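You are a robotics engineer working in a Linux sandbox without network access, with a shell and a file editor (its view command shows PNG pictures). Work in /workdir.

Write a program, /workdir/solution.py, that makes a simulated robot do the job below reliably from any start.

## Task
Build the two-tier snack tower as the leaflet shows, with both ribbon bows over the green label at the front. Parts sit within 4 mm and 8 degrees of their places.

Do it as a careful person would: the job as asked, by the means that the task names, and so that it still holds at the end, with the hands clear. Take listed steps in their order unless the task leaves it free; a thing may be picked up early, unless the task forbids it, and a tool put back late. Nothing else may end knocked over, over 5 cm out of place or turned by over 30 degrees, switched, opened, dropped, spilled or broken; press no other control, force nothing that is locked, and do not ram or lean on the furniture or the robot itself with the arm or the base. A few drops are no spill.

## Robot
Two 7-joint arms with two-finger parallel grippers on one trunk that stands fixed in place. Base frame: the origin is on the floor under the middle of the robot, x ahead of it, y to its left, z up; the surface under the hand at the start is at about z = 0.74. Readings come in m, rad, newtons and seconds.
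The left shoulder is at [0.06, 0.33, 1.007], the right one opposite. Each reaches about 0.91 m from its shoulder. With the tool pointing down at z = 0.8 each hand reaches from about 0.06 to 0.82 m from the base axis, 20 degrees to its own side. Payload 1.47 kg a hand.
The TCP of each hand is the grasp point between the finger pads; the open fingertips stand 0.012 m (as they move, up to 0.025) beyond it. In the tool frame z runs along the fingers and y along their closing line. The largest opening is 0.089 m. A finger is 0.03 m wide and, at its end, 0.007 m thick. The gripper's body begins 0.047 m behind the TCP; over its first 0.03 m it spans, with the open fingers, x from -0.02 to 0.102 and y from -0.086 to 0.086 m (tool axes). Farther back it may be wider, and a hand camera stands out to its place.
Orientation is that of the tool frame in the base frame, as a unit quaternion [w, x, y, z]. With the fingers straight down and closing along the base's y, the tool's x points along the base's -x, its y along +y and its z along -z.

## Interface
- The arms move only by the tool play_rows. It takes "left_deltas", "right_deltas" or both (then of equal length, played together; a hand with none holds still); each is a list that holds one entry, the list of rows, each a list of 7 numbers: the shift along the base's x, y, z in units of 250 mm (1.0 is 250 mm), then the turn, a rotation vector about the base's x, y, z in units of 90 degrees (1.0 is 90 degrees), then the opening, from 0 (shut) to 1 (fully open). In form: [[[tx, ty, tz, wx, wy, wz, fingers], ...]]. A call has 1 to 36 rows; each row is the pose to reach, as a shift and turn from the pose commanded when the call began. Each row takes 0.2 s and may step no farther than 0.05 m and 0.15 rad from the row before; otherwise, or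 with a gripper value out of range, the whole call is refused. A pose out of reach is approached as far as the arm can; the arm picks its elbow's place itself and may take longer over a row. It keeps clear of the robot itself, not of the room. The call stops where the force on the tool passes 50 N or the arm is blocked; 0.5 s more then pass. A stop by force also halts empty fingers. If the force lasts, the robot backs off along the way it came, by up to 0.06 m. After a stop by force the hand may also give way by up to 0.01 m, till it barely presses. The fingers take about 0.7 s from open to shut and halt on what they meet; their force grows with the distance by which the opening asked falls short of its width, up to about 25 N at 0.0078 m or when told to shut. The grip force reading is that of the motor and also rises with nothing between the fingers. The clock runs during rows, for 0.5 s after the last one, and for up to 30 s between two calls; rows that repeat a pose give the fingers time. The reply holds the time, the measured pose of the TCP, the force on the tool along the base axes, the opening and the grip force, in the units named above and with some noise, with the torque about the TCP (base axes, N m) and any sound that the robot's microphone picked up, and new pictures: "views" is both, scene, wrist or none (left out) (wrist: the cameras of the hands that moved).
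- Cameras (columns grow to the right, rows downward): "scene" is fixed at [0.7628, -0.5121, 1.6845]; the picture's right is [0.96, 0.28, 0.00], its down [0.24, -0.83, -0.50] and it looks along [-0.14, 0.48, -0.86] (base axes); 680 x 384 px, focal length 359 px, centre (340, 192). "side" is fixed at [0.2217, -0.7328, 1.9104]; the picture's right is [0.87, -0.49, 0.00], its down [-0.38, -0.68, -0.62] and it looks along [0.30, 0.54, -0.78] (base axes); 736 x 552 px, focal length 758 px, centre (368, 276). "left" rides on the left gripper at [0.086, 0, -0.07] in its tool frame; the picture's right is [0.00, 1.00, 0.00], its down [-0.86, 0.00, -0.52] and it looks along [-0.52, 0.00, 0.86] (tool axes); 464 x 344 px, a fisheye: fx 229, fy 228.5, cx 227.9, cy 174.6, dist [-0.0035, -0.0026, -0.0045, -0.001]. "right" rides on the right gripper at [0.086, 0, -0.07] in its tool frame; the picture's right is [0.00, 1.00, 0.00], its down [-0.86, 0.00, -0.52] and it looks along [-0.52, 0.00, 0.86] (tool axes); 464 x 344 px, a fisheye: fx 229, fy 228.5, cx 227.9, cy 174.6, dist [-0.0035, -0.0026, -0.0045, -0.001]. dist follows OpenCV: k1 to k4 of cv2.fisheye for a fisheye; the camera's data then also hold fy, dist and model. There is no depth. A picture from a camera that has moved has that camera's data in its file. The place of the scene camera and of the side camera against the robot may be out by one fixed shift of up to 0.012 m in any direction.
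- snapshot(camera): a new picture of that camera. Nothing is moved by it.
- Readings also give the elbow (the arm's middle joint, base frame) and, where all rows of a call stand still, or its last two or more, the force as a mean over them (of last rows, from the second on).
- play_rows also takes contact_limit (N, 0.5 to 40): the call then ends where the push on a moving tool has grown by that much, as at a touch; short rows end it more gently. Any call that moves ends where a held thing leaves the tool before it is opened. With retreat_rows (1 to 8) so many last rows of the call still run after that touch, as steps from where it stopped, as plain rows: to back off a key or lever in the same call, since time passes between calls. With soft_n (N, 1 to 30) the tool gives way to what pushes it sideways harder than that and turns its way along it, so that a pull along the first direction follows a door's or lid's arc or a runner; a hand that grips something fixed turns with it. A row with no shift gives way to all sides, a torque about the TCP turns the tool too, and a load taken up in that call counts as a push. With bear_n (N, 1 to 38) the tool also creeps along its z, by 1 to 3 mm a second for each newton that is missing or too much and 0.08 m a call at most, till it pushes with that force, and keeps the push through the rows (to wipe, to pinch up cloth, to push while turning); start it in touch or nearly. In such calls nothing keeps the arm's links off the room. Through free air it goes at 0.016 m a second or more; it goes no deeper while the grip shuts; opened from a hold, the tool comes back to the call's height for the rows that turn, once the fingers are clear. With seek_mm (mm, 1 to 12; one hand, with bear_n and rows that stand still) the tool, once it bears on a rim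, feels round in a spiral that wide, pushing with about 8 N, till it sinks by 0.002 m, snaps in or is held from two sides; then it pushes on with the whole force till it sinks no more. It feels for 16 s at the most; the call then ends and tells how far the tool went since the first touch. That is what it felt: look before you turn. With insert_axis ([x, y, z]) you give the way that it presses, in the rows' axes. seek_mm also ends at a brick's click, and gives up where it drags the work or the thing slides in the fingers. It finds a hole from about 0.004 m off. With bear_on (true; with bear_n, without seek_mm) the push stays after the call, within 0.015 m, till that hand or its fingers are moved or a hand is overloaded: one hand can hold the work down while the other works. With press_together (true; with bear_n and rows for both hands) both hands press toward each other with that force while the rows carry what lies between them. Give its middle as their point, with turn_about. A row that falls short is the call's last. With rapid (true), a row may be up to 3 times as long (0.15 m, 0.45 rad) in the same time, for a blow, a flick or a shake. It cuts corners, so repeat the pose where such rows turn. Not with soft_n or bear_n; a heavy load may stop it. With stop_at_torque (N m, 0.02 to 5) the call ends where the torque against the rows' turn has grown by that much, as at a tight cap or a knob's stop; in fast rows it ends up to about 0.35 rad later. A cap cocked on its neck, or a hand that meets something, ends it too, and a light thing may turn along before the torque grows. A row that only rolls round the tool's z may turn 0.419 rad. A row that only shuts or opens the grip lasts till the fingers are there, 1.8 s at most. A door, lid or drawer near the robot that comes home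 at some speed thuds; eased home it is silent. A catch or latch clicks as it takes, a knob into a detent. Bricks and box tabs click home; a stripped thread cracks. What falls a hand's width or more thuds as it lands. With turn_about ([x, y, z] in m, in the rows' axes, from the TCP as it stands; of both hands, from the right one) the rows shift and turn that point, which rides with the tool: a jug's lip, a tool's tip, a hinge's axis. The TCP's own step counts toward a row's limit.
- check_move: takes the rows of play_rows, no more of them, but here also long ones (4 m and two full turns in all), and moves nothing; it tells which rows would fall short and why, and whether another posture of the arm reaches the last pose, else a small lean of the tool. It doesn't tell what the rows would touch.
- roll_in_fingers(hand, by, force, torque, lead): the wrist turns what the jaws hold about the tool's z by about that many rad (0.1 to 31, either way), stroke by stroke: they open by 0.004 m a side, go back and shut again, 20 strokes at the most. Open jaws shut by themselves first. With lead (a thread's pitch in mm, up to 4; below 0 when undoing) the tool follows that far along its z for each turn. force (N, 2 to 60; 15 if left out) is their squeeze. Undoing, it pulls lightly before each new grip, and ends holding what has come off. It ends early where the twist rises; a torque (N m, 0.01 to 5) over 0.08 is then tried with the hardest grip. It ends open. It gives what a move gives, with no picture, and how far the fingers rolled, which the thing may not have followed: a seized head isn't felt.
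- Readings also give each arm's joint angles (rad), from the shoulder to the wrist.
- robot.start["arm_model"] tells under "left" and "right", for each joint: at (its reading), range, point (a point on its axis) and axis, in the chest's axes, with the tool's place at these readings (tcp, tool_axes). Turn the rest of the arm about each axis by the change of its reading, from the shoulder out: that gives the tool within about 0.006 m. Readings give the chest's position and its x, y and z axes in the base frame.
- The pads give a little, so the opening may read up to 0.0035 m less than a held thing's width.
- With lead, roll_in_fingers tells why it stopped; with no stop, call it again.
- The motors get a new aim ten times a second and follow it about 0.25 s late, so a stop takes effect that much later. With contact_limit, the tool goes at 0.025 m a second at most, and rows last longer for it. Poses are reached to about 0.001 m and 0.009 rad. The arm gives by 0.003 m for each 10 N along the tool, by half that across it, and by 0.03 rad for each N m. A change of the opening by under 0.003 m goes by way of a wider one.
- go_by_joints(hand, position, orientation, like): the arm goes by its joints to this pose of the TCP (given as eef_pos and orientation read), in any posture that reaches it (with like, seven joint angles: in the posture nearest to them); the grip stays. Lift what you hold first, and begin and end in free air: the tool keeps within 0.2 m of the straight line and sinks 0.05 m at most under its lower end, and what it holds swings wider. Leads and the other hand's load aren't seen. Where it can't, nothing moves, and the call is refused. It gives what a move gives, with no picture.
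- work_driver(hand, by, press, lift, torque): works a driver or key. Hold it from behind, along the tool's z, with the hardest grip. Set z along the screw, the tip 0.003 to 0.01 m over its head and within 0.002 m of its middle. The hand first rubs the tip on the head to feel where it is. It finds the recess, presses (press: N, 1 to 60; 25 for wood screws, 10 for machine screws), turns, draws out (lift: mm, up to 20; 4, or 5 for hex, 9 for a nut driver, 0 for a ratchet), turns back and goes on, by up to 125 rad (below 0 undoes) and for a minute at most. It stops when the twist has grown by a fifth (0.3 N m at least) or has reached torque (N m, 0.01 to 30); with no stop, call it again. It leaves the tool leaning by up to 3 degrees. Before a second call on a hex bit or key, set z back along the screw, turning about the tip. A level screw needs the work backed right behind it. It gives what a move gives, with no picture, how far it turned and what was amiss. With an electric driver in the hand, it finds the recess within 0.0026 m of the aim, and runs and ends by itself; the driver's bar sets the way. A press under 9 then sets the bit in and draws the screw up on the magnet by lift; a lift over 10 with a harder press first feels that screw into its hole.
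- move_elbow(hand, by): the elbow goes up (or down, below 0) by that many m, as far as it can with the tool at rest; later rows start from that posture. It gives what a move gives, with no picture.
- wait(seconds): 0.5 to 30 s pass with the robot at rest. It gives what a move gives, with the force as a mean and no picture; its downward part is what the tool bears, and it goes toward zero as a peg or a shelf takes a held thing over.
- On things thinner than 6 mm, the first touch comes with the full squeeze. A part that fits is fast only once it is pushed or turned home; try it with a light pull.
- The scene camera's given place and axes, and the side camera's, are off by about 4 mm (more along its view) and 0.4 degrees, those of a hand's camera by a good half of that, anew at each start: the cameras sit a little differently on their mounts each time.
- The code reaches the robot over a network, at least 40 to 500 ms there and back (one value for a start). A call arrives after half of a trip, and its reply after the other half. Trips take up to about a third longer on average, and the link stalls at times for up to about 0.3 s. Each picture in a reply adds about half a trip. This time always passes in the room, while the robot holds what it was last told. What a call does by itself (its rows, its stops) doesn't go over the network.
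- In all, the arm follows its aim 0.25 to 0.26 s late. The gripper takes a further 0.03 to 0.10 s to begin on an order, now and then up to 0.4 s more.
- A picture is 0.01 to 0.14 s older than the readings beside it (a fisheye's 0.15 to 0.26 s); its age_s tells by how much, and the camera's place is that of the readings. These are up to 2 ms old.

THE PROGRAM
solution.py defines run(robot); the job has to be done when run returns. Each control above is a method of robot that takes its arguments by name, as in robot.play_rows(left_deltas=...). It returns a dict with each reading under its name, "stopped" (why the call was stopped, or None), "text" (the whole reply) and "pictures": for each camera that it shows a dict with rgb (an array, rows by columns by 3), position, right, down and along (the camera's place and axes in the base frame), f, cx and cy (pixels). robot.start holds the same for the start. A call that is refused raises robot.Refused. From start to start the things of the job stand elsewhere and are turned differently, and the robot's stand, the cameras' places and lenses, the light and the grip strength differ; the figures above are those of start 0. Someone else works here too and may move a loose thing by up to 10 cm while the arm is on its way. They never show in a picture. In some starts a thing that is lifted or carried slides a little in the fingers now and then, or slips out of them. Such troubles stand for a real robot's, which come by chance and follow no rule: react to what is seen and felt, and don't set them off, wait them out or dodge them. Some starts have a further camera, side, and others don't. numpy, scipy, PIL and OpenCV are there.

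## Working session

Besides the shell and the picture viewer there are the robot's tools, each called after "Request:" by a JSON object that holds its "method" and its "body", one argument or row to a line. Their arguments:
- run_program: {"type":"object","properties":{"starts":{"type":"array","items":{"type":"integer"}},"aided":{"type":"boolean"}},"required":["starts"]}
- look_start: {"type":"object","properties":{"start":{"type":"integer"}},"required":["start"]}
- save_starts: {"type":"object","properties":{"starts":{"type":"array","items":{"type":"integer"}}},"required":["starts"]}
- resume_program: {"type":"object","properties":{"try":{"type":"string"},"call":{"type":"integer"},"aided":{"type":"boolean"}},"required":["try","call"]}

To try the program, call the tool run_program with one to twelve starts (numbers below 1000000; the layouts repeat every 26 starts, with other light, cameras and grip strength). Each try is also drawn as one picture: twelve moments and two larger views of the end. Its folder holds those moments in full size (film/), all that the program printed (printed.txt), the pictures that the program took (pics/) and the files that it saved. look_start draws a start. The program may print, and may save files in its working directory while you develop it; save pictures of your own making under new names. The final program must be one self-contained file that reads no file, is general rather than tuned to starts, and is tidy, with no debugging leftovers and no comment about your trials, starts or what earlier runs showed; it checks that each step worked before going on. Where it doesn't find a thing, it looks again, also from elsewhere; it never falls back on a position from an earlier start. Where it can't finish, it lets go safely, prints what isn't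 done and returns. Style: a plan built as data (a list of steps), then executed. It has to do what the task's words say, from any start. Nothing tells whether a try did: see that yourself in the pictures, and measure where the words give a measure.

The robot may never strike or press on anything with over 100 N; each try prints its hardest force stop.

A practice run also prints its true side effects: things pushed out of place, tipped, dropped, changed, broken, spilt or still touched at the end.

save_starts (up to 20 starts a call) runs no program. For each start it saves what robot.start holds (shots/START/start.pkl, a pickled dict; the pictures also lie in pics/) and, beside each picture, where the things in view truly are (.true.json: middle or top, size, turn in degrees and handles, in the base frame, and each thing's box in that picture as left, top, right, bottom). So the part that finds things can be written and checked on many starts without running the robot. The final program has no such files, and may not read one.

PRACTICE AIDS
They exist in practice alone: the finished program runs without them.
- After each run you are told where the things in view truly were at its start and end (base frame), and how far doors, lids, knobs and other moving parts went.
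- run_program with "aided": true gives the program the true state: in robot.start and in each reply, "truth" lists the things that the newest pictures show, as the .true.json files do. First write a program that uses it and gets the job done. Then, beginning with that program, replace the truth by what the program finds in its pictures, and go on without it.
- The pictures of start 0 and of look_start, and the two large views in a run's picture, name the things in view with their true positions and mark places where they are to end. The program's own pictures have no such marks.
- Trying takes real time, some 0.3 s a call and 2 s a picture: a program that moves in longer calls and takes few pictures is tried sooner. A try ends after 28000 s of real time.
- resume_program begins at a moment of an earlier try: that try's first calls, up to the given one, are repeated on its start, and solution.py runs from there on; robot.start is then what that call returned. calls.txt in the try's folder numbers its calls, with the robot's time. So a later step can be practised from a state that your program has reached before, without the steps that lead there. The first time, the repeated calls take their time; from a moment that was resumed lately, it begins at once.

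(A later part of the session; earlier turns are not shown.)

View /tmp/v/a.png

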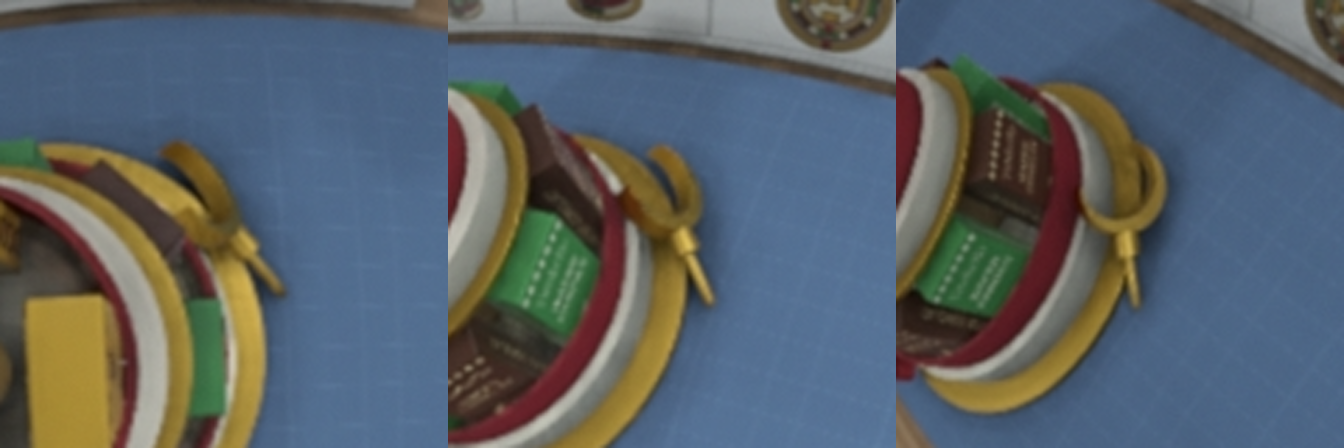

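```bash
cd /workdir/dev; wc -l p*.py; cat build.sh; ls /workdir/runs | tail -15
```

```text
    62 p0_debug.py
   133 p1_geometry.py
   133 p2_robot.py
   147 p3_view.py
   210 p4_shapes.py
   224 p5_fit.py
   317 p6_scene.py
   238 p7_hand.py
   389 p8_planner.py
   525 p9_builder.py
  2378 total
#!/bin/bash
cd /workdir/dev
if [ "$1" = final ]; then cat p[1-9]_*.py | grep -v '#dbg$' > ../solution.py; else cat p0_debug.py p[1-9]_*.py > ../solution.py; fi
python3 -m py_compile ../solution.py && wc -l ../solution.py; rm -rf ../__pycache__
023_start113
023_start114
023_start115
024_start107
024_start109
024_start116
024_start117
024_start118
024_start119
024_start120
024_start121
024_start122
024_start123
024_start124
024_start125
```

```bash
cd /workdir/dev; cat p8_planner.py
```

```text
# ---------------------------------------------------------------- choosing grips and routes

CRUISE = 0.868
RELEASE_GAP = 0.004
STEEPEST = 65


@dataclass(eq=False)
class Grip:
    """The tool's pose in a part's frame, the part's width there and the room left beside it.

    A skew grip takes a standing pack a little askew, and may hold it by its corners.
    """
    frame: np.ndarray
    width: float
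    cost: float = 0.0
    gap: float = 0.007
    skew: bool = False

    @property
    def opening(self):
        return self.width + 2 * self.gap

    def lean(self, shape):
        """How far the fingers slant when the part stands upright."""
        return min(slant(symmetry @ self.frame) for symmetry in shape.symmetries)


def jaws(point, yaw, tilt, beyond):
    """A tool that closes along y turned by yaw, leans by tilt, and has its fingertips so far beyond the point."""
    return pose(point) @ turn(Z, yaw) @ turn(Y, -tilt) @ shift(z=0.0244 - beyond) @ POINTING_DOWN


def cornered(point, yaw, tilt):
    """A tool like that of `jaws`, with the lowest part of its fingertips at the point."""
    return jaws(point, yaw, tilt, 0) @ shift(FINGER_HALF * min(tilt / 30, 1))


def box_grips(shape):
    thick, wide, tall = shape.size
    out = []
    for yaw in range(0, 360, 90):
        width, depth = (thick, wide) if yaw % 180 else (wide, thick)
        for tilt in range(-90, 91, 15):
            sine, cosine = math.sin(math.radians(tilt)), math.cos(math.radians(tilt))
            overshoot = 0.010 * abs(sine) + FINGER_HALF * cosine - depth / 2 + 0.0035
            aside = math.copysign(max(overshoot, 0), -tilt) if abs(tilt) > 30 else 0
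            for down, extra in ((0.011 + 0.008 * abs(sine), 0), (0.036, 0.6) if abs(tilt) > 30 else (0.002, 5)):
                frame = jaws(apply(turn(Z, yaw), (aside, 0, tall - down)), yaw, tilt, 0.010)
                for end in (pose(), shift(z=tall) @ turn(X, 180)):
                    out += [Grip(end @ frame, width, extra), Grip(end @ frame, width, extra + 1, 0.004)]
                    for skew in (-45, -35, -20, -10, 10, 20, 35, 45) if 40 < abs(tilt) < 65 else ():
                        span = np.abs(turn(Z, skew)[0, :2]) @ (width, depth)
                        out.append(Grip(end @ turn(Z, skew) @ frame, width, extra + 2 + abs(skew) / 4, 0.0045 + abs(span - width) / 2, True))
    return out


def hoop_grips(shape):
    bow = (-shape.size[0] / 2 - 0.0155, 0, 0.007)
    return [Grip(jaws(bow, 0, tilt, 0.0034), 0.058, cost, 0.008) for tilt, cost in ((15, 0), (25, 0.7), (0, 6), (40, 6))]


def topper_grips():
    across = [Grip(jaws((0, 0, 0.040), yaw, tilt, 0.016), 0.051) for yaw in (0, 180) for tilt in (0, 15, 30, -15)]
    neck = [Grip(jaws((0, 0, 0.019), -90, tilt, 0.012), 0.014, 4, 0.009) for tilt in (0, -15, -30, 15)]
    lying = [Grip(inv(rest) @ turn(Z, side) @ cornered((-0.019, 0, 0.0035), yaw, tilt), 0.051, 2)
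             for rest, side in zip(TOPPER.rests[1:], (180, 0)) for yaw, tilt in itertools.product((0, 180), (0, 30, 45, 57))]
    return across + neck + lying


GRIPS = {shape: box_grips(shape) for shape in BOXES} | {shape: hoop_grips(shape) for shape in HOOPS} | {
    BASE: [Grip(jaws(pocket(0.0375, side, BASE_TOP)[:3, 3], side + yaw, tilt, 0.012), 0.033, gap=0.006)
           for side in range(0, 360, 90) for yaw in (90, -90) for tilt in (0,)],
    TIER: [Grip(jaws((0, 0, POST_TOP - down), yaw, tilt, 0.012), 0.026, gap=0.010) for yaw in range(0, 360, 15)
           for down, tilt in ((0.020, 0), (0.020, 15), (0.020, 30), (0.029, -62), (0.022, -90), (0.022, 100))],
    TOPPER: topper_grips(),
}


@dataclass
class Route:
    """A straight-line path of the tool, with the posture at its first stop."""
    hand: Hand
    stops: list
    joints: np.ndarray
    cost: float


@dataclass
class Pick:
    """The way to take up a thing. Without a grip, the route is that of a fingertip that drags it."""
    thing: Thing
    route: Route
    grip: Grip = None
    lift: Route = None


def slant(tools):
    """The angle in degrees between the fingers and straight down."""
    return np.degrees(np.arccos(np.clip(-tools[..., 2, 2], -1, 1)))


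def lowest(solids):
    return (solids[:, 2] - extent(solids, Z[None, None])[:, 0]).min()


def highest(solids):
    return (solids[:, 2] + extent(solids, Z[None, None])[:, 0]).max()


class Planner:
    """Finds grips, and paths on which the arm reaches and touches nothing."""

    def __init__(self, scene, hands):
        self.scene, self.hands = scene, hands

    def obstacles(self, hand, *but):
        return np.vstack([self.scene.room(), POLE, self.scene.solids(*but)] + [other.parked for other in self.hands if other is not hand])

    def rate(self, hand, tools, gripper, obstacles, near=None):
        """Postures and costs of tool poses; the cost is infinite where a pose is out of reach or too tight."""
        joints, cost = hand.arm.solve(tools, near)
        cost += 4 * hand.shuns(tools, 0.3)
        chosen = np.isfinite(cost)
        if chosen.any():
            links = hand.arm.forward(joints[chosen])[1]
            gaps = np.min([clearance(placed(tools[chosen], gripper), obstacles),
                           clearance(placed(tools[chosen], HOUSING), obstacles) - 0.004,
                           clearance(placed(tools[chosen], [*gripper, *HOUSING]), [hand.arm.foot], 0.05) - 0.02,
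                           clearance(links, obstacles) - 0.008], 0)
            cost[chosen] += np.where(gaps > 0.001, np.clip(1 - gaps / 0.012, 0, 1) ** 2 * 2, np.inf)
        return joints, cost

    def trace(self, hand, stops, gripper, obstacles, near=None):
        """The route through the stops, or None."""
        tools = np.array([stops[0], *line(stops, 0.015)])
        if near is None:
            (near,), _ = hand.arm.solve(tools[len(tools) // 2])
        joints, cost = self.rate(hand, tools, gripper, obstacles, near)
        if not np.isfinite(cost).all() or np.abs(np.diff(joints[:, 3:], axis=0)).max() > 0.6:
            return None
        return Route(hand, list(stops), joints[0], float(cost.max()))

    def raised(self, hand, tool, solids, height):
        """Poses that have the solids above a height: straight up, then drawn ever nearer to the shoulder."""
        rise = max(0.01, height - lowest(placed(tool, [*solids, *HOUSING]))) * Z
        inward = unit((hand.arm.shoulder - tool[:3, 3]) * [1, 1, 0])
        return [pose(rise + pull * inward) @ tool for pull in (0, 0.025, 0.06)]

    def headroom(self, point, *but):
        """The height that is safely above the things round a point."""
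        near = [thing for thing in self.scene.all(*STOCK) if thing not in but and np.linalg.norm((thing.middle - point)[:2]) < 0.13]
        return max([CRUISE] + [highest(thing.solids) + 0.012 for thing in near])

    def approach(self, hand, thing, grip, but=()):
        """The route from above to the grip."""
        tool = thing.frame @ grip.frame
        near, open_fingers = tool @ shift(z=-0.035), fingers(grip.opening, grip.width)
        for hover in self.raised(hand, near, open_fingers, self.headroom(thing.middle) + 0.005):
            route = self.trace(hand, [hover, near, tool], open_fingers, self.obstacles(hand, thing, *but))
            if route:
                return route
        return None

    def lift(self, hand, thing, grip, near, but=()):
        """The route that takes a gripped thing up, clear of the others."""
        tool, load = thing.frame @ grip.frame, placed(inv(grip.frame), thing.shape.solids)
        free = shift(z=0.034 if thing.shape is TOPPER else 0.012) @ tool
        obstacles = self.obstacles(hand, thing, *but)
        if thing.shape is BASE:
            return self.trace(hand, [tool, free], fingers(grip.width), obstacles, near)
        least = min(0, clearance(thing.solids[None], obstacles)[0]) - 0.002
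        for top in self.raised(hand, free, load, self.headroom(thing.middle, thing)):
            route = self.trace(hand, [tool, free, top], fingers(grip.width), obstacles, near)
            if route and clearance(placed(np.array(line([free, top], 0.01)), load), obstacles).min() > least:
                return route
        return None

    def options(self, thing, but=()):
        """Costs, hands and grips with which the thing can be held where it is, the cheapest first."""
        standing = abs(thing.frame[2, 2]) > 0.98
        grips = [grip for grip in GRIPS[thing.shape] if slant(thing.frame @ grip.frame) < STEEPEST and (standing or not grip.skew)]
        out = []
        for width, gap in {(grip.width, grip.gap) for grip in grips}:
            group = [grip for grip in grips if (grip.width, grip.gap) == (width, gap)]
            tools = thing.frame @ np.array([grip.frame for grip in group])
            for hand in self.hands:
                costs = self.rate(hand, tools, fingers(group[0].opening, width), self.obstacles(hand, thing, *but))[1]
                out += [(cost + grip.cost + (angle / 40) ** 2, hand, grip)
                        for cost, grip, angle in zip(costs, group, slant(tools)) if np.isfinite(cost)]
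        return sorted(out, key=lambda option: option[0])

    def pick(self, hand, thing, grip, but=()):
        route = self.approach(hand, thing, grip, but)
        lift = route and self.lift(hand, thing, grip, route.joints, but)
        return lift and Pick(thing, route, grip, lift)

    def delivery(self, hand, shape, held, width, goal, drop, but=(), steepest=36):
        """The route that lowers a held thing straight into a goal, with room to let go and leave."""
        tool, load = goal @ inv(held), placed(held, shape.solids)
        if slant(tool) > steepest:
            return None
        height = max(self.headroom(goal[:3, 3], *but), lowest(placed(goal, shape.solids)) + drop + 0.012)
        above, obstacles = self.raised(hand, tool, load, height)[0], self.obstacles(hand, *but)
        route = self.trace(hand, [above, tool], fingers(width), obstacles)
        opened = fingers(width + 2 * RELEASE_GAP, width)
        if not route or not self.trace(hand, [tool, tool @ shift(z=-0.035)], opened, obstacles, route.joints):
            return None
        loose = self.scene.solids(*but, *[thing for thing in self.scene.things if thing.step or thing.shape is BASE])
        if clearance(placed(np.array(line([above, tool], 0.02)), load), loose).min() < 0.001:
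            return None
        route.cost += (slant(tool) / 14) ** 2
        return route

    def installing(self, hand, held, width, step, but=()):
        """The best route to a step's place, and the symmetry of the part that it uses; or None."""
        goal = self.scene.place(step)
        routes = [(self.delivery(hand, step.shape, held @ symmetry, width, goal, step.depth, but), symmetry)
                  for symmetry in step.shape.symmetries]
        return min((pair for pair in routes if pair[0]), key=lambda pair: pair[0].cost, default=None)

    def spots(self, hand, shape, but=()):
        """The handiest free and level places on the table, and their costs."""
        grid = np.array([(x, y, 0) for x in np.arange(-0.29, 0.13, 0.035) for y in np.arange(-0.42, 0.56, 0.035)])
        points = apply(self.scene.mat, grid)
        points[:, 2] = self.scene.ground(points)
        footprint = 0.03 if shape in BOXES else shape.radius
        frames = np.array([pose(point) for point in points])
        rooms = clearance(placed(frames, [drum(footprint, 0.004, 0.1)]), self.scene.solids(*but), 0.08)
        handy = np.array([0.42, 0.1 * hand.arm.shoulder[1]])
        costs = 4 * np.linalg.norm(points[:, :2] - handy, axis=1) + 25 * (0.08 - rooms)
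        costs[(rooms < 0.02) | (np.abs(self.scene.inside_mat(points)) < footprint + 0.005)] = np.inf
        best = np.argsort(costs)[:min(45, np.isfinite(costs).sum())]
        return frames[best], costs[best]

    def staging(self, hand, shape, held, width, rest, accept, but=()):
        """The route that sets a held thing down on a free spot in a resting pose that is accepted; or None."""
        spots, costs = self.spots(hand, shape, but)
        if slant(rest @ inv(held)) > STEEPEST or not len(spots):
            return None
        goals = (spots[:, None] @ spun(pose(), range(0, 360, 20)) @ rest).reshape(-1, 4, 4)
        opened = fingers(width + 2 * RELEASE_GAP, width)
        costs = costs.repeat(18) + self.rate(hand, goals @ inv(held), opened, self.obstacles(hand, *but))[1]
        for index in np.argsort(costs)[:min(30, np.isfinite(costs).sum())]:
            route = self.delivery(hand, shape, held, width, goals[index], 0, but, STEEPEST)
            if route and accept(Thing(shape, goals[index])):
                return route
        return None

    def direct(self, things, step, but=()):
        """The cheapest pick from which a step's place can be reached without letting go; or None."""
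        away = (*but, *things) if len(things) == 1 else but
        ways = functools.cache(lambda hand, grip: self.installing(hand, inv(grip.frame), grip.width, step, away))
        best, least = None, np.inf
        options = [(cost, thing, hand, grip) for thing in things for cost, hand, grip in self.options(thing, but)]
        for cost, thing, hand, grip in sorted(options, key=lambda option: option[0]):
            if cost < least and ways(hand, grip) and cost + ways(hand, grip)[0].cost < least:
                pick = self.pick(hand, thing, grip, but)
                if pick:
                    best, least = pick, cost + ways(hand, grip)[0].cost
        return best

    def straight(self, things, step, but=()):
        """A direct pick for a step, or else for its makeshift; or None."""
        return self.direct(things, step, but) or (step.makeshift and self.direct(things, step.makeshift, but))

    def setting_down(self, hand, shape, held, width, step, but=(), may_lie=True):
        """The route to the most useful rest for a held thing: fit for the step, else upright, else lying."""
        def serves(thing):
            return self.straight([thing], step, but)

        def can_be_raised(thing):
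            return any(grip.lean(shape) < STEEPEST and self.pick(other, thing, grip, but)
                       for _, other, grip in self.options(thing, but))

        upright = [shift(z=-lowest(np.array(shape.solids))) @ end for end in shape.symmetries[::4]]
        lying = [rest @ symmetry for rest in shape.rests[1:] for symmetry in shape.symmetries[:4] if may_lie]
        wishes = [(rest, serves) for rest in (lying if shape is TOPPER else upright) if step and step.shape is shape]
        wishes += [(rest, can_be_raised) for rest in upright + lying]
        routes = (self.staging(hand, shape, held, width, rest, accept, but) for rest, accept in wishes)
        return next(filter(None, routes), None)

    def indirect(self, things, step, but=()):
        """The cheapest pick after which the thing can be stood on a free spot, or else laid there; or None."""
        options = [(cost + (grip.lean(thing.shape) / 40) ** 2, thing, hand, grip)
                   for thing in things for cost, hand, grip in self.options(thing, but)]
        options.sort(key=lambda option: option[0])
        for may_lie, (_, thing, hand, grip) in itertools.product((False, True), options[:30]):
            pick = self.pick(hand, thing, grip, but)
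            if pick and self.setting_down(hand, thing.shape, inv(grip.frame), grip.width, step, (*but, thing), may_lie):
                return pick
        return None

    def slides(self, thing, but=()):
        """The moves along the table for which a thing has room, those that end in the easiest grip first."""
        others = np.vstack([self.scene.room()[1:], self.scene.solids(thing, *but)])
        found = []
        for length, angle in itertools.product((0.04, 0.07, 0.1), range(0, 360, 30)):
            move = length * turn(Z, angle)[:3, 0]
            gaps = clearance(placed(np.array([pose(part * move + 0.007 * Z) for part in np.linspace(0, 1, 9)]), thing.solids), others)
            edge = self.scene.inside_mat(thing.middle + move)
            if gaps.min() >= min(0.005, gaps[0] - 0.001) and abs(edge) > 0.015 and self.scene.on_table(thing.middle + 1.5 * move):
                options = self.options(Thing(thing.shape, pose(move) @ thing.frame), (thing, *but))
                nearer = -min(np.linalg.norm(thing.middle + move - hand.arm.shoulder) for hand in self.hands)
                found.append((options[len(options) // 4][0] if options else 100 - 100 * nearer, move))
        return [move for _, move in sorted(found, key=lambda pair: pair[0])]

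    def drag(self, thing, but=()):
        """The way to slide a lying thing to a better place with the shut fingers; or None.

        On the bare table they draw it along by its top. On the mat they push it from behind.
        """
        if thing.shape not in BOXES or abs(thing.frame[2, 2]) > 0.2:
            return None
        top, pushing = highest(thing.solids), self.scene.inside_mat(thing.middle) > 0
        hand = min(self.hands, key=lambda hand: np.linalg.norm(hand.arm.shoulder - thing.middle))
        obstacles, shut = self.obstacles(hand, thing, *but), fingers(0)
        changes = list(itertools.product((0, -0.2, 0.2, -0.36, 0.36), (0, -20, 20, -40, 40), (0, 15, 30, 45, 57)))
        tops = np.array([cornered(np.r_[(thing.middle + along * thing.shape.size[2] * thing.frame[:3, 2])[:2], top],
                                  hand.bearing(thing.middle) + spin, tilt) for along, spin, tilt in changes])
        for move in self.slides(thing, but)[:8]:
            behind = (extent(thing.solids, unit(move)[None, None])[0, 0] + 0.024) * unit(move) + (top - MAT_TOP - 0.005) * Z
            tools = pose(-behind) @ tops if pushing else tops
            costs = self.rate(hand, tools, shut, self.obstacles(hand, *but) if pushing else obstacles)[1]
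            costs += self.rate(hand, pose(move) @ tools, shut, obstacles)[1] + np.abs(changes) @ [4, 0.01, 0.02]
            for tool in tools[np.argsort(costs)[:min(5, np.isfinite(costs).sum())]]:
                near = shift(z=0.04 if pushing else 0.012) @ tool
                for hover in self.raised(hand, near, shut, self.headroom(thing.middle) + 0.005):
                    if route := self.trace(hand, [hover, near, tool, pose(move) @ tool], shut, obstacles):
                        return Pick(thing, route)
        return None

    def base_goal(self):
        """Where the base should stand: label to the front, and shifted a little if that helps the work."""
        base = self.scene.one(BASE)
        here = base.frame[:3, 3]
        points = here + level(np.vstack([(0, 0), circle(0.022, 12), circle(0.044, 24)]), 0)
        rooms = clearance(placed(np.array([pose(point) for point in points]), BASE.solids), self.scene.solids(base))
        strain = np.max([np.linalg.norm((points - hand.arm.shoulder)[:, :2], axis=1) for hand in self.hands], 0)
        costs = (np.maximum(strain - 0.66, 0) + 2 * np.maximum(0.075 - self.scene.inside_mat(points), 0)
                 + 0.2 * np.linalg.norm(points - here, axis=1) + np.maximum(0.025 - rooms, 0))
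        costs[1:] += np.where(rooms[1:] < 0.012, np.inf, 0)
        if abs(heading(base.frame)) < 5 and costs[0] - costs.min() < 0.045:
            return base.frame
        return pose(points[costs.argmin()])

    def base_move(self, goal):
        """A pick of the base, and the stops of the tool that carry it toward its goal."""
        base = self.scene.one(BASE)
        for part in (1, 1 / 2, 1 / 3):
            frames = between(base.frame, goal, np.linspace(0, part, 9))
            found = []
            for _, hand, grip in self.options(base):
                stops = [shift(z=0.012) @ frame @ grip.frame for frame in frames]
                route = self.trace(hand, stops, fingers(grip.opening), self.obstacles(hand, base))
                pick = route and self.pick(hand, base, grip)
                if pick and np.abs(pick.route.joints - route.joints)[3:].max() < 0.8:
                    found.append((route.cost, pick, stops))
            if found:
                return min(found, key=lambda option: option[0])[1:]
        raise Trouble("no grip on the base was found")

    def shifting(self, things, step, but=()):
        """A way to bring one of some things to another place, by carrying or else by dragging it; or None."""
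        things = [thing for thing in things if thing.shape in (*BOXES, TOPPER) or thing.frame[2, 2] < 0.98]
        return self.indirect(things, step, but) or next(filter(None, (self.drag(thing, but) for thing in things)), None)

    def unblocking(self, things, step, packs):
        """A way to shift one of some packs that keeps the hands from some things or from a step's place; or None."""
        points = np.array([thing.middle for thing in things] + [self.scene.one(BASE).middle] * bool(step))
        packs = sorted((pack for pack in packs if pack not in things),
                       key=lambda pack: np.linalg.norm(points - pack.middle, axis=1).min())
        for count in (1, 2, 3):
            for blockers in itertools.combinations(packs[:4], count):
                if (step and self.straight(things, step, blockers)) or self.shifting(things, step, blockers):
                    if pick := self.shifting(blockers, None):
                        return pick
        return None

    def next_pick(self, step):
        """What to take up next for a step: a pack that lies on or by the tower, the step's part, or what is in their way."""
        wanted, packs = self.scene.loose(step.shape), self.scene.loose(*BOXES)
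        base = self.scene.one(BASE).middle
        strays = [thing for thing in packs if np.linalg.norm((thing.middle - base)[:2]) < 0.11]
        fallen = [thing for thing in strays if self.scene.on_tower(thing.middle)]
        return (self.indirect(strays, step) or (fallen and self.unblocking(fallen, None, self.scene.all(*SNACKS)))
                or self.straight(wanted, step) or self.shifting(wanted, step) or self.unblocking(wanted, step, packs))
```

```bash
cd /workdir/dev; cat p9_builder.py
```

```text
# ---------------------------------------------------------------- the plan

@dataclass(eq=False)
class Step:
    """What to do, and the Builder's method for it.

    A step that installs a part names its shape, what bears it, its place in that thing's
    frame, and how deep it slides in on its way there. Its makeshift, if it has one, puts the
    part where it can be taken up again in a better grip.
    """
    words: str
    action: str
    shape: Shape = None
    host: Shape = None
    offset: np.ndarray = None
    depth: float = 0.0
    makeshift: "Step" = None


def ring_of(shape, host, radius, top, depth, sides):
    return [Step(f"put a {shape.name} at the {side} of the {host.name}", "advance", shape, host,
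                 pocket(radius, angle, top - depth), depth) for side, angle in sides.items()]


SIDES = {"back": 180, "right": 90, "left": 270, "front": 0}
CORNERS = {"back right": 135, "back left": 225, "front right": 45, "front left": 315}
PLAN = [
    Step("find the parts", "survey"),
    Step("turn the base's label to the front", "turn_base"),
    Step("stand the column in the base's middle", "advance", COLUMN, BASE,
         shift(z=BASE_TOP - BASE_POCKET_DEPTH), BASE_POCKET_DEPTH),
    *ring_of(GREEN_PACK, BASE, BASE_POCKET_RING, BASE_TOP, BASE_POCKET_DEPTH, SIDES),
    *ring_of(BROWN_PACK, BASE, BASE_POCKET_RING, BASE_TOP, BASE_POCKET_DEPTH, CORNERS),
    Step("lower the large hoop round the packs", "advance", LARGE_HOOP, BASE,
         shift(z=BASE_TOP), GREEN_PACK.size[2] - BASE_POCKET_DEPTH),
    Step("set the upper tier on the column", "advance", TIER, COLUMN,
         shift(z=COLUMN.size[2] - TIER_SOCKET_DEPTH), TIER_SOCKET_DEPTH),
    *ring_of(TOFFEE, TIER, TIER_POCKET_RING, TIER_TOP, TIER_POCKET_DEPTH, SIDES),
    Step("lower the small hoop round the bars", "advance", SMALL_HOOP, TIER,
         shift(z=TIER_TOP), TOFFEE.size[2] - TIER_POCKET_DEPTH),
    Step("put the crescent in the post", "advance", TOPPER, TIER,
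         shift(z=POST_TOP), PIN_LENGTH,
         Step("put the crescent in the post back to front", "advance", TOPPER, TIER,
              shift(z=POST_TOP) @ turn(Z, 180), PIN_LENGTH)),
    Step("check the whole tower", "check_tower"),
]
MOST_TRIES = 14

# The hands' cameras survey the table from these places, counted from the mat's middle: x, y, heading, tilt.
SURVEY = {
    "right": [(-0.17, -0.12, 0, 35), (-0.13, -0.36, 20, 35), (0.10, -0.34, 0, 35), (0.06, -0.14, 30, 30)],
    "left": [(-0.17, 0.16, 0, 35), (-0.12, 0.44, 0, 35), (-0.02, 0.27, 0, 25), (0.09, 0.47, 0, 30),
             (0.14, 0.27, 0, 35), (0.08, 0.06, -30, 30)],
}
SURVEY_HEIGHT = 1.06


# ---------------------------------------------------------------- looking about

class Lookout:
    """Moves the hands through free air and keeps the scene up to date."""

    def __init__(self, robot):
        self.link = Link(robot)
        self.hands = [Hand(self.link, side) for side in ("right", "left")]
        self.scene = Scene(PLAN)
        self.planner = Planner(self.scene, self.hands)

    def other(self, hand):
        return next(other for other in self.hands if other is not hand)

    def airspace(self, hand):
        """What a travelling hand keeps off: all that is known, and the height that any loose thing can have."""
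        (near, far), sides = TABLE_SPAN
        unknown = [block((near, far), sides, (0, 0.114))]
        if not self.scene.all(LEAFLET):
            unknown.append(block((0.25, far), (-0.29, 0.29), (0, 0.28)))
        robot = POLE, self.other(hand).bulk(None, 0.015)
        return np.vstack([self.scene.room(), placed(self.scene.mat, unknown), self.scene.solids(), *robot])

    def park(self, hand):
        if apart(hand.aim, hand.home)[0] > 0.01:
            hand.travel(hand.home, hand.arm.solve(hand.home)[0][0], self.airspace(hand))

    def go(self, hand, target, joints, opening=None):
        """Travel to a pose. The fingers go to a narrower opening before the way, and to a wider one after it."""
        self.park(self.other(hand))
        if opening is not None and opening < hand.opening:
            hand.glide(opening=opening)
        hand.travel(target, joints, self.airspace(hand))
        if opening is not None and opening > hand.opening:
            hand.glide(opening=opening)

    def look(self, hand):
        return hand.look(*self.other(hand).solids()[0])

    def stand_at(self, hand, place, yaw, tilt):
        """Take a hand's camera to about this place, with empty fingers wide open; tell whether there was a way."""
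        opening = None if hand.held else FULL_OPENING
        inward = unit((hand.arm.shoulder - place) * [1, 1, 0])
        changes = list(itertools.product((0, 0.03, 0.06, 0.1, 0.15, -0.06), (0, 0.05), (0, 20, -20), (0, 10, -10, 20, -20)))
        tools = np.array([pose(place + pull * inward + rise * Z) @ turn(Z, yaw + spin) @ turn(Y, -tilt - lean)
                          @ POINTING_DOWN @ pose(-LENS[:3, 3]) for pull, rise, spin, lean in changes])
        self.park(self.other(hand))
        joints, costs = self.planner.rate(hand, tools, [*fingers(opening or hand.width), *hand.load], self.airspace(hand))
        costs = 0.3 * costs + (joints[:, 5] < 0) + np.abs(changes) @ [20, 10, 0.03, 0.04]
        for index in np.argsort(costs)[:min(3, np.isfinite(costs).sum())]:
            with contextlib.suppress(Blocked):
                self.go(hand, tools[index], joints[index], opening)
                return True
        return False

    def look_from(self, hand, place, yaw, tilt):
        """A picture from about this place of the camera, in a list that is empty if there is no way there."""
        return [self.look(hand)] if self.stand_at(hand, place, yaw, tilt) else []

    def sweep(self, offset=(0, 0), spin=0):
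        """Pictures of the whole table."""
        return [view for hand in self.hands for x, y, yaw, tilt in SURVEY[hand.side]
                for view in self.look_from(hand, np.r_[self.scene.mat[:2, 3] + (x, y) + offset, SURVEY_HEIGHT], yaw + spin, tilt)]

    def circle(self, point, distance=0.13):
        """Pictures of a point from three sides."""
        hand = min(self.hands, key=lambda hand: np.linalg.norm(hand.arm.shoulder - point) + bool(hand.held))
        bearing = hand.bearing(point)
        height, views = max(SURVEY_HEIGHT, self.planner.headroom(point) + 0.17), []
        for back, aside, spin in ((0.2, 1, -20), (1, 0, 0), (0.2, -1, 20)):
            place = np.r_[point[:2], height] + turn(Z, bearing)[:3, :3] @ (-back * distance, aside * distance, 0)
            views += self.look_from(hand, place, bearing + spin, 30 + 15 * back)
        return views

    def calibrate(self, views):
        """Learn from the base, seen from three sides, how each camera sits on its hand; tell whether that worked."""
        base = self.scene.search(BASE, views)
        if base is None:
            return False
        base = shift(*apply(base, BASE.middle)[:2], MAT_TOP) @ turn(Z, heading(base))
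        for hand in self.hands[::-1]:
            bearing = hand.bearing(base[:3, 3])
            for spin, ahead, tilt in ((-100, 0.05, 10), (0, 0.02, 25), (100, 0.05, 10)):
                place = apply(pose(base[:3, 3] * [1, 1, 0]) @ turn(Z, bearing + spin), (ahead, 0, 1.0))
                views += self.look_from(hand, place, bearing + spin, tilt)
            own, frame = [view for view in views if view.camera is hand.camera], base
            hand.camera.mount = pose()
            for reach in (8, 3):
                result = fit(BASE, frame, own, reach=reach, mount_spread=(0.003, 0.003, 0.005, 0.005, 0.005, 0.005))
                frame = result.frame
            note("calibrated", hand.side, len(own), frame[:3, 3], heading(frame), result.support, hand.camera.mount[:3, 3])  #dbg
            if result.support < 0.75:
                return False
        return True

    def find_label(self):
        """Look at the base's sides, the likeliest first, until one shows the label."""
        base = self.scene.one(BASE)
        for frame in spun(base.frame, (0, 90, 270, 180)):
            place = apply(frame, (-0.24, 0, 0.27))
            hand = min(self.hands, key=lambda hand: np.linalg.norm(hand.arm.shoulder - place))
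            views = self.look_from(hand, place, 0, 30 + 15 * frame[0, 0])
            right, wrong = presence(LABEL, frame, views, self.scene.solids(base))
            note("label", heading(frame), right, wrong)  #dbg
            if right > max(12, 0.5 * wrong):
                base.frame = frame
                return
        self.scene.things.remove(base)
        raise Trouble("the base's label is not in sight")

    def survey(self, step):
        """Find the mat, set the cameras right and find all the parts."""
        pictures = self.link.robot.start["pictures"]
        if "scene" not in pictures: pictures = self.link.robot.snapshot(camera="scene")["pictures"]  #dbg
        arms = [row for hand in self.hands for row in hand.solids()[0]]
        self.scene.find_mat([View(picture, Camera(), arms) for picture in pictures.values()])
        note("mat", self.scene.mat[:3, 3])  #dbg
        for offset, spin in (((0, 0), 0), ((-0.04, 0.05), -15), ((-0.03, -0.06), 15)):
            views = self.sweep(offset, spin)
            if self.calibrate(views):
                break
        self.scene.find_mat(views)
        self.scene.find_leaflet(views)
        self.scene.complete(views)
        self.refresh()

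    def update(self, views):
        self.scene.carried = [hand.held.shape for hand in self.hands if hand.held]
        self.scene.update(views)

    def refresh(self, *points):
        """Look closely at these points, and then on the tower and all over the table for whatever is still missing."""
        for point in points:
            self.update(self.circle(point))
        if self.scene.missing() and self.scene.seated(COLUMN):
            self.update(self.circle(self.scene.seated(COLUMN).middle + 0.03 * X))
        for offset, spin in (((0, 0), 0), ((-0.04, 0.06), -20)):
            if self.scene.missing():
                note("missing", [shape.name for shape in self.scene.missing()])  #dbg
                self.update(self.sweep(offset, spin))


# ---------------------------------------------------------------- building

class Builder(Lookout):
    """Carries out the plan."""

    def __init__(self, robot):
        super().__init__(robot)
        self.suspects, self.doubted = [], []

    def doubt(self, *things):
        """Forget some things, to be looked for afresh where they were."""
        self.suspects = [thing.middle for thing in things]
        self.scene.things = [thing for thing in self.scene.things if thing not in things]

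    def inspect(self, hand):
        """A picture, after making sure that it shows the things where they are thought to be.

        A thing that a closer look has already borne out is not doubted again.
        """
        view = self.look(hand)
        gone = [thing for thing in self.scene.review([view], placed(hand.tool, hand.load)) if thing not in self.doubted]
        if gone:
            thing = next((thing for thing in gone if thing.shape is BASE), gone[0])
            self.suspects = [thing.middle]
            self.doubted += gone
            raise Trouble(f"the {thing.shape.name} is not where it was")
        return view

    def track(self, thing, view, hand, spread):
        """Fit a thing anew; tell whether the picture bears it out or shows too little of it to say."""
        result = fit(thing.shape, thing.frame, [view], spread, np.vstack([self.scene.solids(thing), placed(hand.tool, hand.load)]))
        note("track", thing.shape.name, (result.frame - thing.frame)[:3, 3] * 1e3, apart(result.frame, thing.frame)[1], result.support, result.count)  #dbg
        if result.support > 0.45 and result.count > 12:
            thing.frame = result.frame
        return result.support > 0.45 or result.count <= 12

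    def measure(self, hand, view):
        """Find how the held part sits in the fingers; tell how far that is from what was thought."""
        tool, expected = hand.tool, hand.tool @ hand.held.frame
        result = fit_held(hand.held.shape, expected, tool, view, self.scene.solids(), self.scene.rng)
        note("measure", hand.held.shape.name, (inv(tool) @ result.frame - hand.held.frame)[:3, 3] * 1e3, apart(result.frame, expected)[1], result.support, result.count)  #dbg
        if result.support > 0.35:
            hand.held.frame = inv(tool) @ result.frame
        distance, angle = apart(tool @ hand.held.frame, expected)
        return distance + 0.001 * angle

    def fetch(self, pick):
        """Grip a thing after a close look at it, and lift it."""
        hand, thing, grip = pick.route.hand, pick.thing, pick.grip
        self.suspects = [thing.middle]
        note("fetch", hand.side, thing.shape.name, thing.middle, "slant", slant(thing.frame @ grip.frame), grip.width, grip.gap, pick.route.cost)  #dbg
        self.go(hand, pick.route.stops[0], pick.route.joints, grip.opening)
        view = self.inspect(hand)
        level = self.scene.at_rest(thing.shape, thing.frame) is not None and thing.shape is not TOPPER
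        if not self.track(thing, view, hand, np.array(LEVEL_SPREAD if level else SEATED_SPREAD) * 0.7):
            self.doubt(thing)
            raise Trouble(f"the {thing.shape.name} looks different from close by")
        pick = self.planner.pick(hand, thing, grip)
        if not pick:
            raise Trouble(f"the {thing.shape.name} cannot be gripped as planned")
        if not hand.glide(*pick.route.stops[:2], step=0.02, rest=1):
            raise Blocked(f"the {hand.side} arm did not get to the {thing.shape.name}")
        self.inspect(hand)
        if not hand.glide(pick.route.stops[2], step=0.005, contact_limit=3.5):
            hand.shunned.append(pick.route.stops[2])
            hand.glide(pick.route.stops[1])
            self.doubt(thing)
            raise Trouble(f"the fingers met something at the {thing.shape.name}")
        hand.glide(opening=0)
        note("gripped", hand.width - grip.width, (hand.tool - hand.aim)[:3, 3] * 1e3, apart(hand.tool, hand.aim)[1], hand.read("force"))  #dbg
        if not -0.006 < hand.width - grip.width < (2 * grip.gap - 0.004 if grip.skew else 0.004):
            self.let_go(hand, grip.opening)
            self.doubt(thing)
            raise Trouble(f"the fingers missed the {thing.shape.name}")
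        self.scene.things.remove(thing)
        hand.held = Thing(thing.shape, pose((inv(hand.tool) @ hand.aim)[:3, 3] * [1, 0, 1]) @ inv(grip.frame))
        hand.glide(*pick.lift.stops[1:2], step=0.008)
        if pick.lift.stops[2:]:
            hand.glide(*pick.lift.stops[2:], step=0.02)

    def drag(self, pick):
        """Slide a lying thing along with the shut fingers, and see where it has got to."""
        hand, thing, (hover, near, tool, end) = pick.route.hand, pick.thing, pick.route.stops
        self.suspects = [thing.middle]
        note("drag", hand.side, thing.shape.name, thing.middle, "slant", slant(tool), (end - tool)[:3, 3], pick.route.cost)  #dbg
        self.go(hand, hover, pick.route.joints, 0)
        self.inspect(hand)
        if not hand.glide(near, step=0.02, rest=1):
            raise Blocked(f"the {hand.side} arm did not get to the {thing.shape.name}")
        if self.scene.inside_mat(thing.middle) > 0:
            hand.glide(tool, end, step=0.004, contact_limit=5)
        elif not hand.glide(shift(z=-0.008) @ tool, step=0.002, contact_limit=2):
            hand.rub((end - tool)[:3, 3])
        note("slid", (hand.tool - end)[:3, 3] * 1e3)  #dbg
        thing.frame = pose((hand.tool - tool)[:3, 3] * [1, 1, 0]) @ thing.frame
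        hand.glide(shift(z=0.012) @ hand.aim)
        self.rise(hand)
        self.doubt(thing)
        self.refresh(*self.suspects)

    def let_go(self, hand, opening):
        """Open the fingers and draw them back; a held thing stays where it is. Returns that thing."""
        thing = hand.held and Thing(hand.held.shape, hand.tool @ hand.held.frame)
        hand.held = None
        hand.glide(opening=opening)
        hand.glide(hand.aim @ shift(z=-0.035), step=0.012)
        if thing:
            self.scene.things.append(thing)
        self.rise(hand)
        return thing

    def rise(self, hand):
        """Go up until the gripper and its load are above the things round them."""
        solids, height = [*fingers(hand.width), *hand.load], self.planner.headroom(hand.aim[:3, 3])
        if lowest(placed(hand.aim, solids + HOUSING)) < height - 0.003:
            tops = self.planner.raised(hand, hand.aim, solids, height)
            hand.glide(tops[int(np.isfinite(hand.arm.solve(tops, hand.joints)[1]).argmax())], step=0.02)

    def steer(self, hand, goal, **options):
        """Move the held part to a pose, allowing for the lasting half of how far the tool stands off its aim."""
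        (offset,) = between(pose(), inv(hand.tool) @ hand.aim, [0.5])
        return hand.glide(goal @ inv(hand.held.frame) @ offset, **options)

    def set_down(self, hand, step):
        """Stand or lay the held thing on a free spot."""
        for _ in range(3):
            route = self.planner.setting_down(hand, hand.held.shape, hand.held.frame, hand.width, step)
            if not route:
                raise Trouble(f"there is no place to put the {hand.held.shape.name} down")
            goal = route.stops[-1] @ hand.held.frame
            self.suspects = [(goal[:3, 3] + hand.tool[:3, 3]) / 2]
            note("set down", goal[:3, 3], goal[:3, 2], slant(route.stops[-1]))  #dbg
            self.go(hand, route.stops[0], route.joints)
            self.suspects = [goal[:3, 3]]
            if self.measure(hand, self.inspect(hand)) < 0.008:
                break
        if not self.steer(hand, shift(z=0.012) @ goal, step=0.02, rest=1):
            raise Blocked(f"the {hand.held.shape.name} did not get down to the table")
        if self.steer(hand, shift(z=-0.016) @ goal, step=0.002, contact_limit=2):
            raise Trouble(f"the {hand.held.shape.name} did not touch the table")
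        note("down at", (hand.tool @ hand.held.frame - goal)[:3, 3] * 1e3)  #dbg
        hand.held.frame = inv(hand.tool) @ goal
        thing = self.let_go(hand, hand.width + 2 * RELEASE_GAP + 0.002)
        if self.track(thing, view := self.inspect(hand), hand, LEVEL_SPREAD) and thing.shape in SNACKS:
            legible = lettering(thing.shape, thing.frame, [view])
            self.scene.orient(thing, [view] if legible else self.circle(thing.middle, 0.17))

    def sight(self, hand, step):
        """A picture, to which the part that is to bear a step's part has been fitted."""
        view, host = self.inspect(hand), self.scene.one(step.host)
        seen = self.scene.follow([view], placed(hand.tool, hand.load))
        if step.host is COLUMN:
            seen = self.track(host, view, hand, np.array(SEATED_SPREAD) / 2)
        if not seen:
            raise Trouble(f"the {step.host.name} is not where it was")
        return view

    def align(self, hand, step):
        """Bring the held part above its place; tell whether its hold allows that."""
        if step.shape is TIER:
            point = self.scene.place(step)[:3, 3]
            self.suspects = [point]
            if self.stand_at(hand, point + 0.22 * Z, hand.bearing(point), 0):
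                self.measure(hand, self.sight(hand, step))
        for _ in range(4):
            way = self.planner.installing(hand, hand.held.frame, hand.width, step)
            if not way:
                return False
            route, hand.held.frame = way[0], hand.held.frame @ way[1]
            self.suspects = [(route.stops[0][:3, 3] + hand.tool[:3, 3]) / 2]
            self.go(hand, route.stops[0], route.joints)
            self.suspects = [self.scene.place(step)[:3, 3]]
            if self.measure(hand, self.sight(hand, step)) < 0.006:
                return True
        return False

    def insert(self, hand, step, seeking):
        """Lower the held part into its place, if seeking by feeling round on the rim; tell whether it went in."""
        def gap():
            return (hand.tool @ hand.held.frame - self.scene.place(step))[2, 3]

        self.steer(hand, shift(z=step.depth + 0.007) @ self.scene.place(step), step=0.015, rest=1)
        if step.shape in BOXES:
            self.sight(hand, step)
        goal, entered = self.scene.place(step), step.depth - 0.005
        home = min(entered, 0.008)
        self.steer(hand, shift(z=step.depth + 0.006) @ goal, rest=1)
        self.steer(hand, shift(z=-0.003) @ goal, step=0.0025, contact_limit=3)
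        note("INSERT", step.words, (hand.tool @ hand.held.frame - goal)[:3, 3] * 1e3, apart(hand.tool @ hand.held.frame, goal)[1], hand.read("force"))  #dbg
        if gap() > home and seeking and step.shape not in HOOPS:
            hand.seek()
            note("SOUGHT", (hand.tool @ hand.held.frame - goal)[:3, 3] * 1e3, apart(hand.tool @ hand.held.frame, goal)[1], hand.read("force"))  #dbg
        if 0.0025 < gap() < entered:
            hand.glide(shift(z=-gap() - 0.004) @ hand.aim, step=0.0025, contact_limit=4)
            note("PUSHED", (hand.tool @ hand.held.frame - goal)[:3, 3] * 1e3, hand.read("force"))  #dbg
        if gap() < home:
            return True
        hand.glide(shift(z=step.depth + 0.005 - gap()) @ hand.aim, step=0.008)
        self.rise(hand)
        return False

    def install(self, hand, step):
        """Put the held part in its place and check it there; tell whether it left the hand."""
        for seeking in (step.shape is TOPPER, True, False, True, True):
            if not self.align(hand, step):
                return False
            if self.insert(hand, step, seeking):
                break
        else:
            return False
        hand.held.frame = inv(hand.tool) @ self.scene.place(step)
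        thing = self.let_go(hand, hand.width + 2 * RELEASE_GAP)
        view = self.look(hand)
        self.scene.follow([view], NOTHING)
        thing.frame = self.scene.place(step)
        if self.track(thing, view, hand, SEATED_SPREAD):
            self.scene.recognise()
        if thing.step is not step and step in PLAN:
            self.doubt(thing)
            raise Trouble(f"the {step.shape.name} does not sit right")
        return True

    def turn_base(self, step):
        """Turn the base's label to the front, and draw the base a little into reach where that helps."""
        self.find_label()
        goal = self.planner.base_goal()
        for strokes in range(5):
            distance, angle = apart(self.scene.one(BASE).frame, goal)
            if distance < 0.012 and angle < 5:
                return strokes and self.find_label()
            pick, stops = self.planner.base_move(goal)
            hand = pick.route.hand
            self.fetch(pick)
            hand.glide(*stops[1:], step=0.01, rest=1)
            hand.glide(shift(z=-0.016) @ hand.aim, step=0.003, contact_limit=6)
            frame = hand.tool @ hand.held.frame
            hand.held.frame = inv(hand.tool) @ shift(*frame[:2, 3], MAT_TOP) @ turn(Z, heading(frame))
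            base = self.let_go(hand, pick.grip.opening)
            self.suspects = [base.middle]
            self.track(base, self.inspect(hand), hand, LEVEL_SPREAD)
        raise Trouble("the base did not get to its place")

    def advance(self, step):
        """One pick and one placing on the way to a step's end."""
        if self.scene.place(step) is None:
            raise Trouble(f"the {step.host.name} is not in its place")
        if not any(hand.held for hand in self.hands):
            pick = self.planner.next_pick(step)
            if not pick:
                self.doubt(*self.scene.loose(step.shape))
                raise Trouble(f"no grip on the {step.shape.name} was found")
            if not pick.grip:
                return self.drag(pick)
            self.fetch(pick)
            if pick.thing.step:
                return self.set_down(pick.route.hand, step)
        hand = next(hand for hand in self.hands if hand.held)
        goals = [goal for goal in (step, step.makeshift) if goal and goal.shape is hand.held.shape]
        if not any(self.install(hand, goal) for goal in goals):
            self.set_down(hand, step)

    def check_tower(self, step):
        """Look at the tower from three sides, from where much of it is hidden, for parts that have left their places."""
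        views = self.circle(self.scene.one(TIER).middle, 0.16)
        self.update(views)
        for thing in sorted(self.scene.tower(), key=lambda thing: PLAN.index(thing.step) if thing.step else 0):
            start = self.scene.place(thing.step) if thing.step else thing.frame
            result = fit(thing.shape, start, views, SEATED_SPREAD, self.scene.solids(thing))
            thing.frame = result.frame if result.support > 0.7 and result.count > 25 else start
            if thing.step: note("final", thing.shape.name, (thing.frame - self.scene.place(thing.step))[:3, 3] * 1e3, apart(thing.frame, self.scene.place(thing.step))[1], result.support, result.count)  #dbg
        for thing in [thing for thing in self.scene.tower()
                      if thing.step and not fits(thing.shape, thing.frame, self.scene.place(thing.step), 1.8)]:
            thing.step = None
        if self.scene.open_steps():
            raise Trouble("a part is out of its place")

    def attempt(self, action, step):
        """Try something; after trouble, get the hands up and see how things stand. Tell whether it went well."""
        try:
            action(step)
            self.doubted = []
            return True
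        except Trouble as trouble:
            print(f"Trouble, {step.words}: {trouble}.")
        with contextlib.suppress(Trouble):
            for hand in self.hands:
                self.rise(hand)
            points, self.suspects = self.suspects, []
            self.refresh(*points)
        return False

    def build(self):
        """Work through the plan, always at its first open step; tell which steps are left."""
        finished, tries = set(), collections.Counter()
        while steps := [step for step in PLAN if (step in self.scene.open_steps() if step.host else step not in finished)]:
            step = steps[0]
            tries[step] += 1
            if tries[step] > MOST_TRIES:
                break
            note("STEP", step.words, self.link.state["clock"])  #dbg
            if self.attempt(getattr(self, step.action), step):
                finished.add(step)
        return steps

    def withdraw(self):
        """Put down what is still held and take the hands away."""
        for hand in self.hands:
            for _ in range(4):
                if hand.held:
                    self.attempt(functools.partial(self.set_down, hand), Step("put the held part down", "set_down"))
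            with contextlib.suppress(Trouble):
                self.rise(hand)
                self.park(hand)


def run(robot):
    robot = Recorder(robot)  #dbg
    builder = Builder(robot)
    Recorder.builder = builder  #dbg
    left = builder.build()
    builder.withdraw()
    for step in left:
        print(f"Not done: {step.words}.")
    if not left:
        print("The tower is built.")
    audit(builder)  #dbg
```

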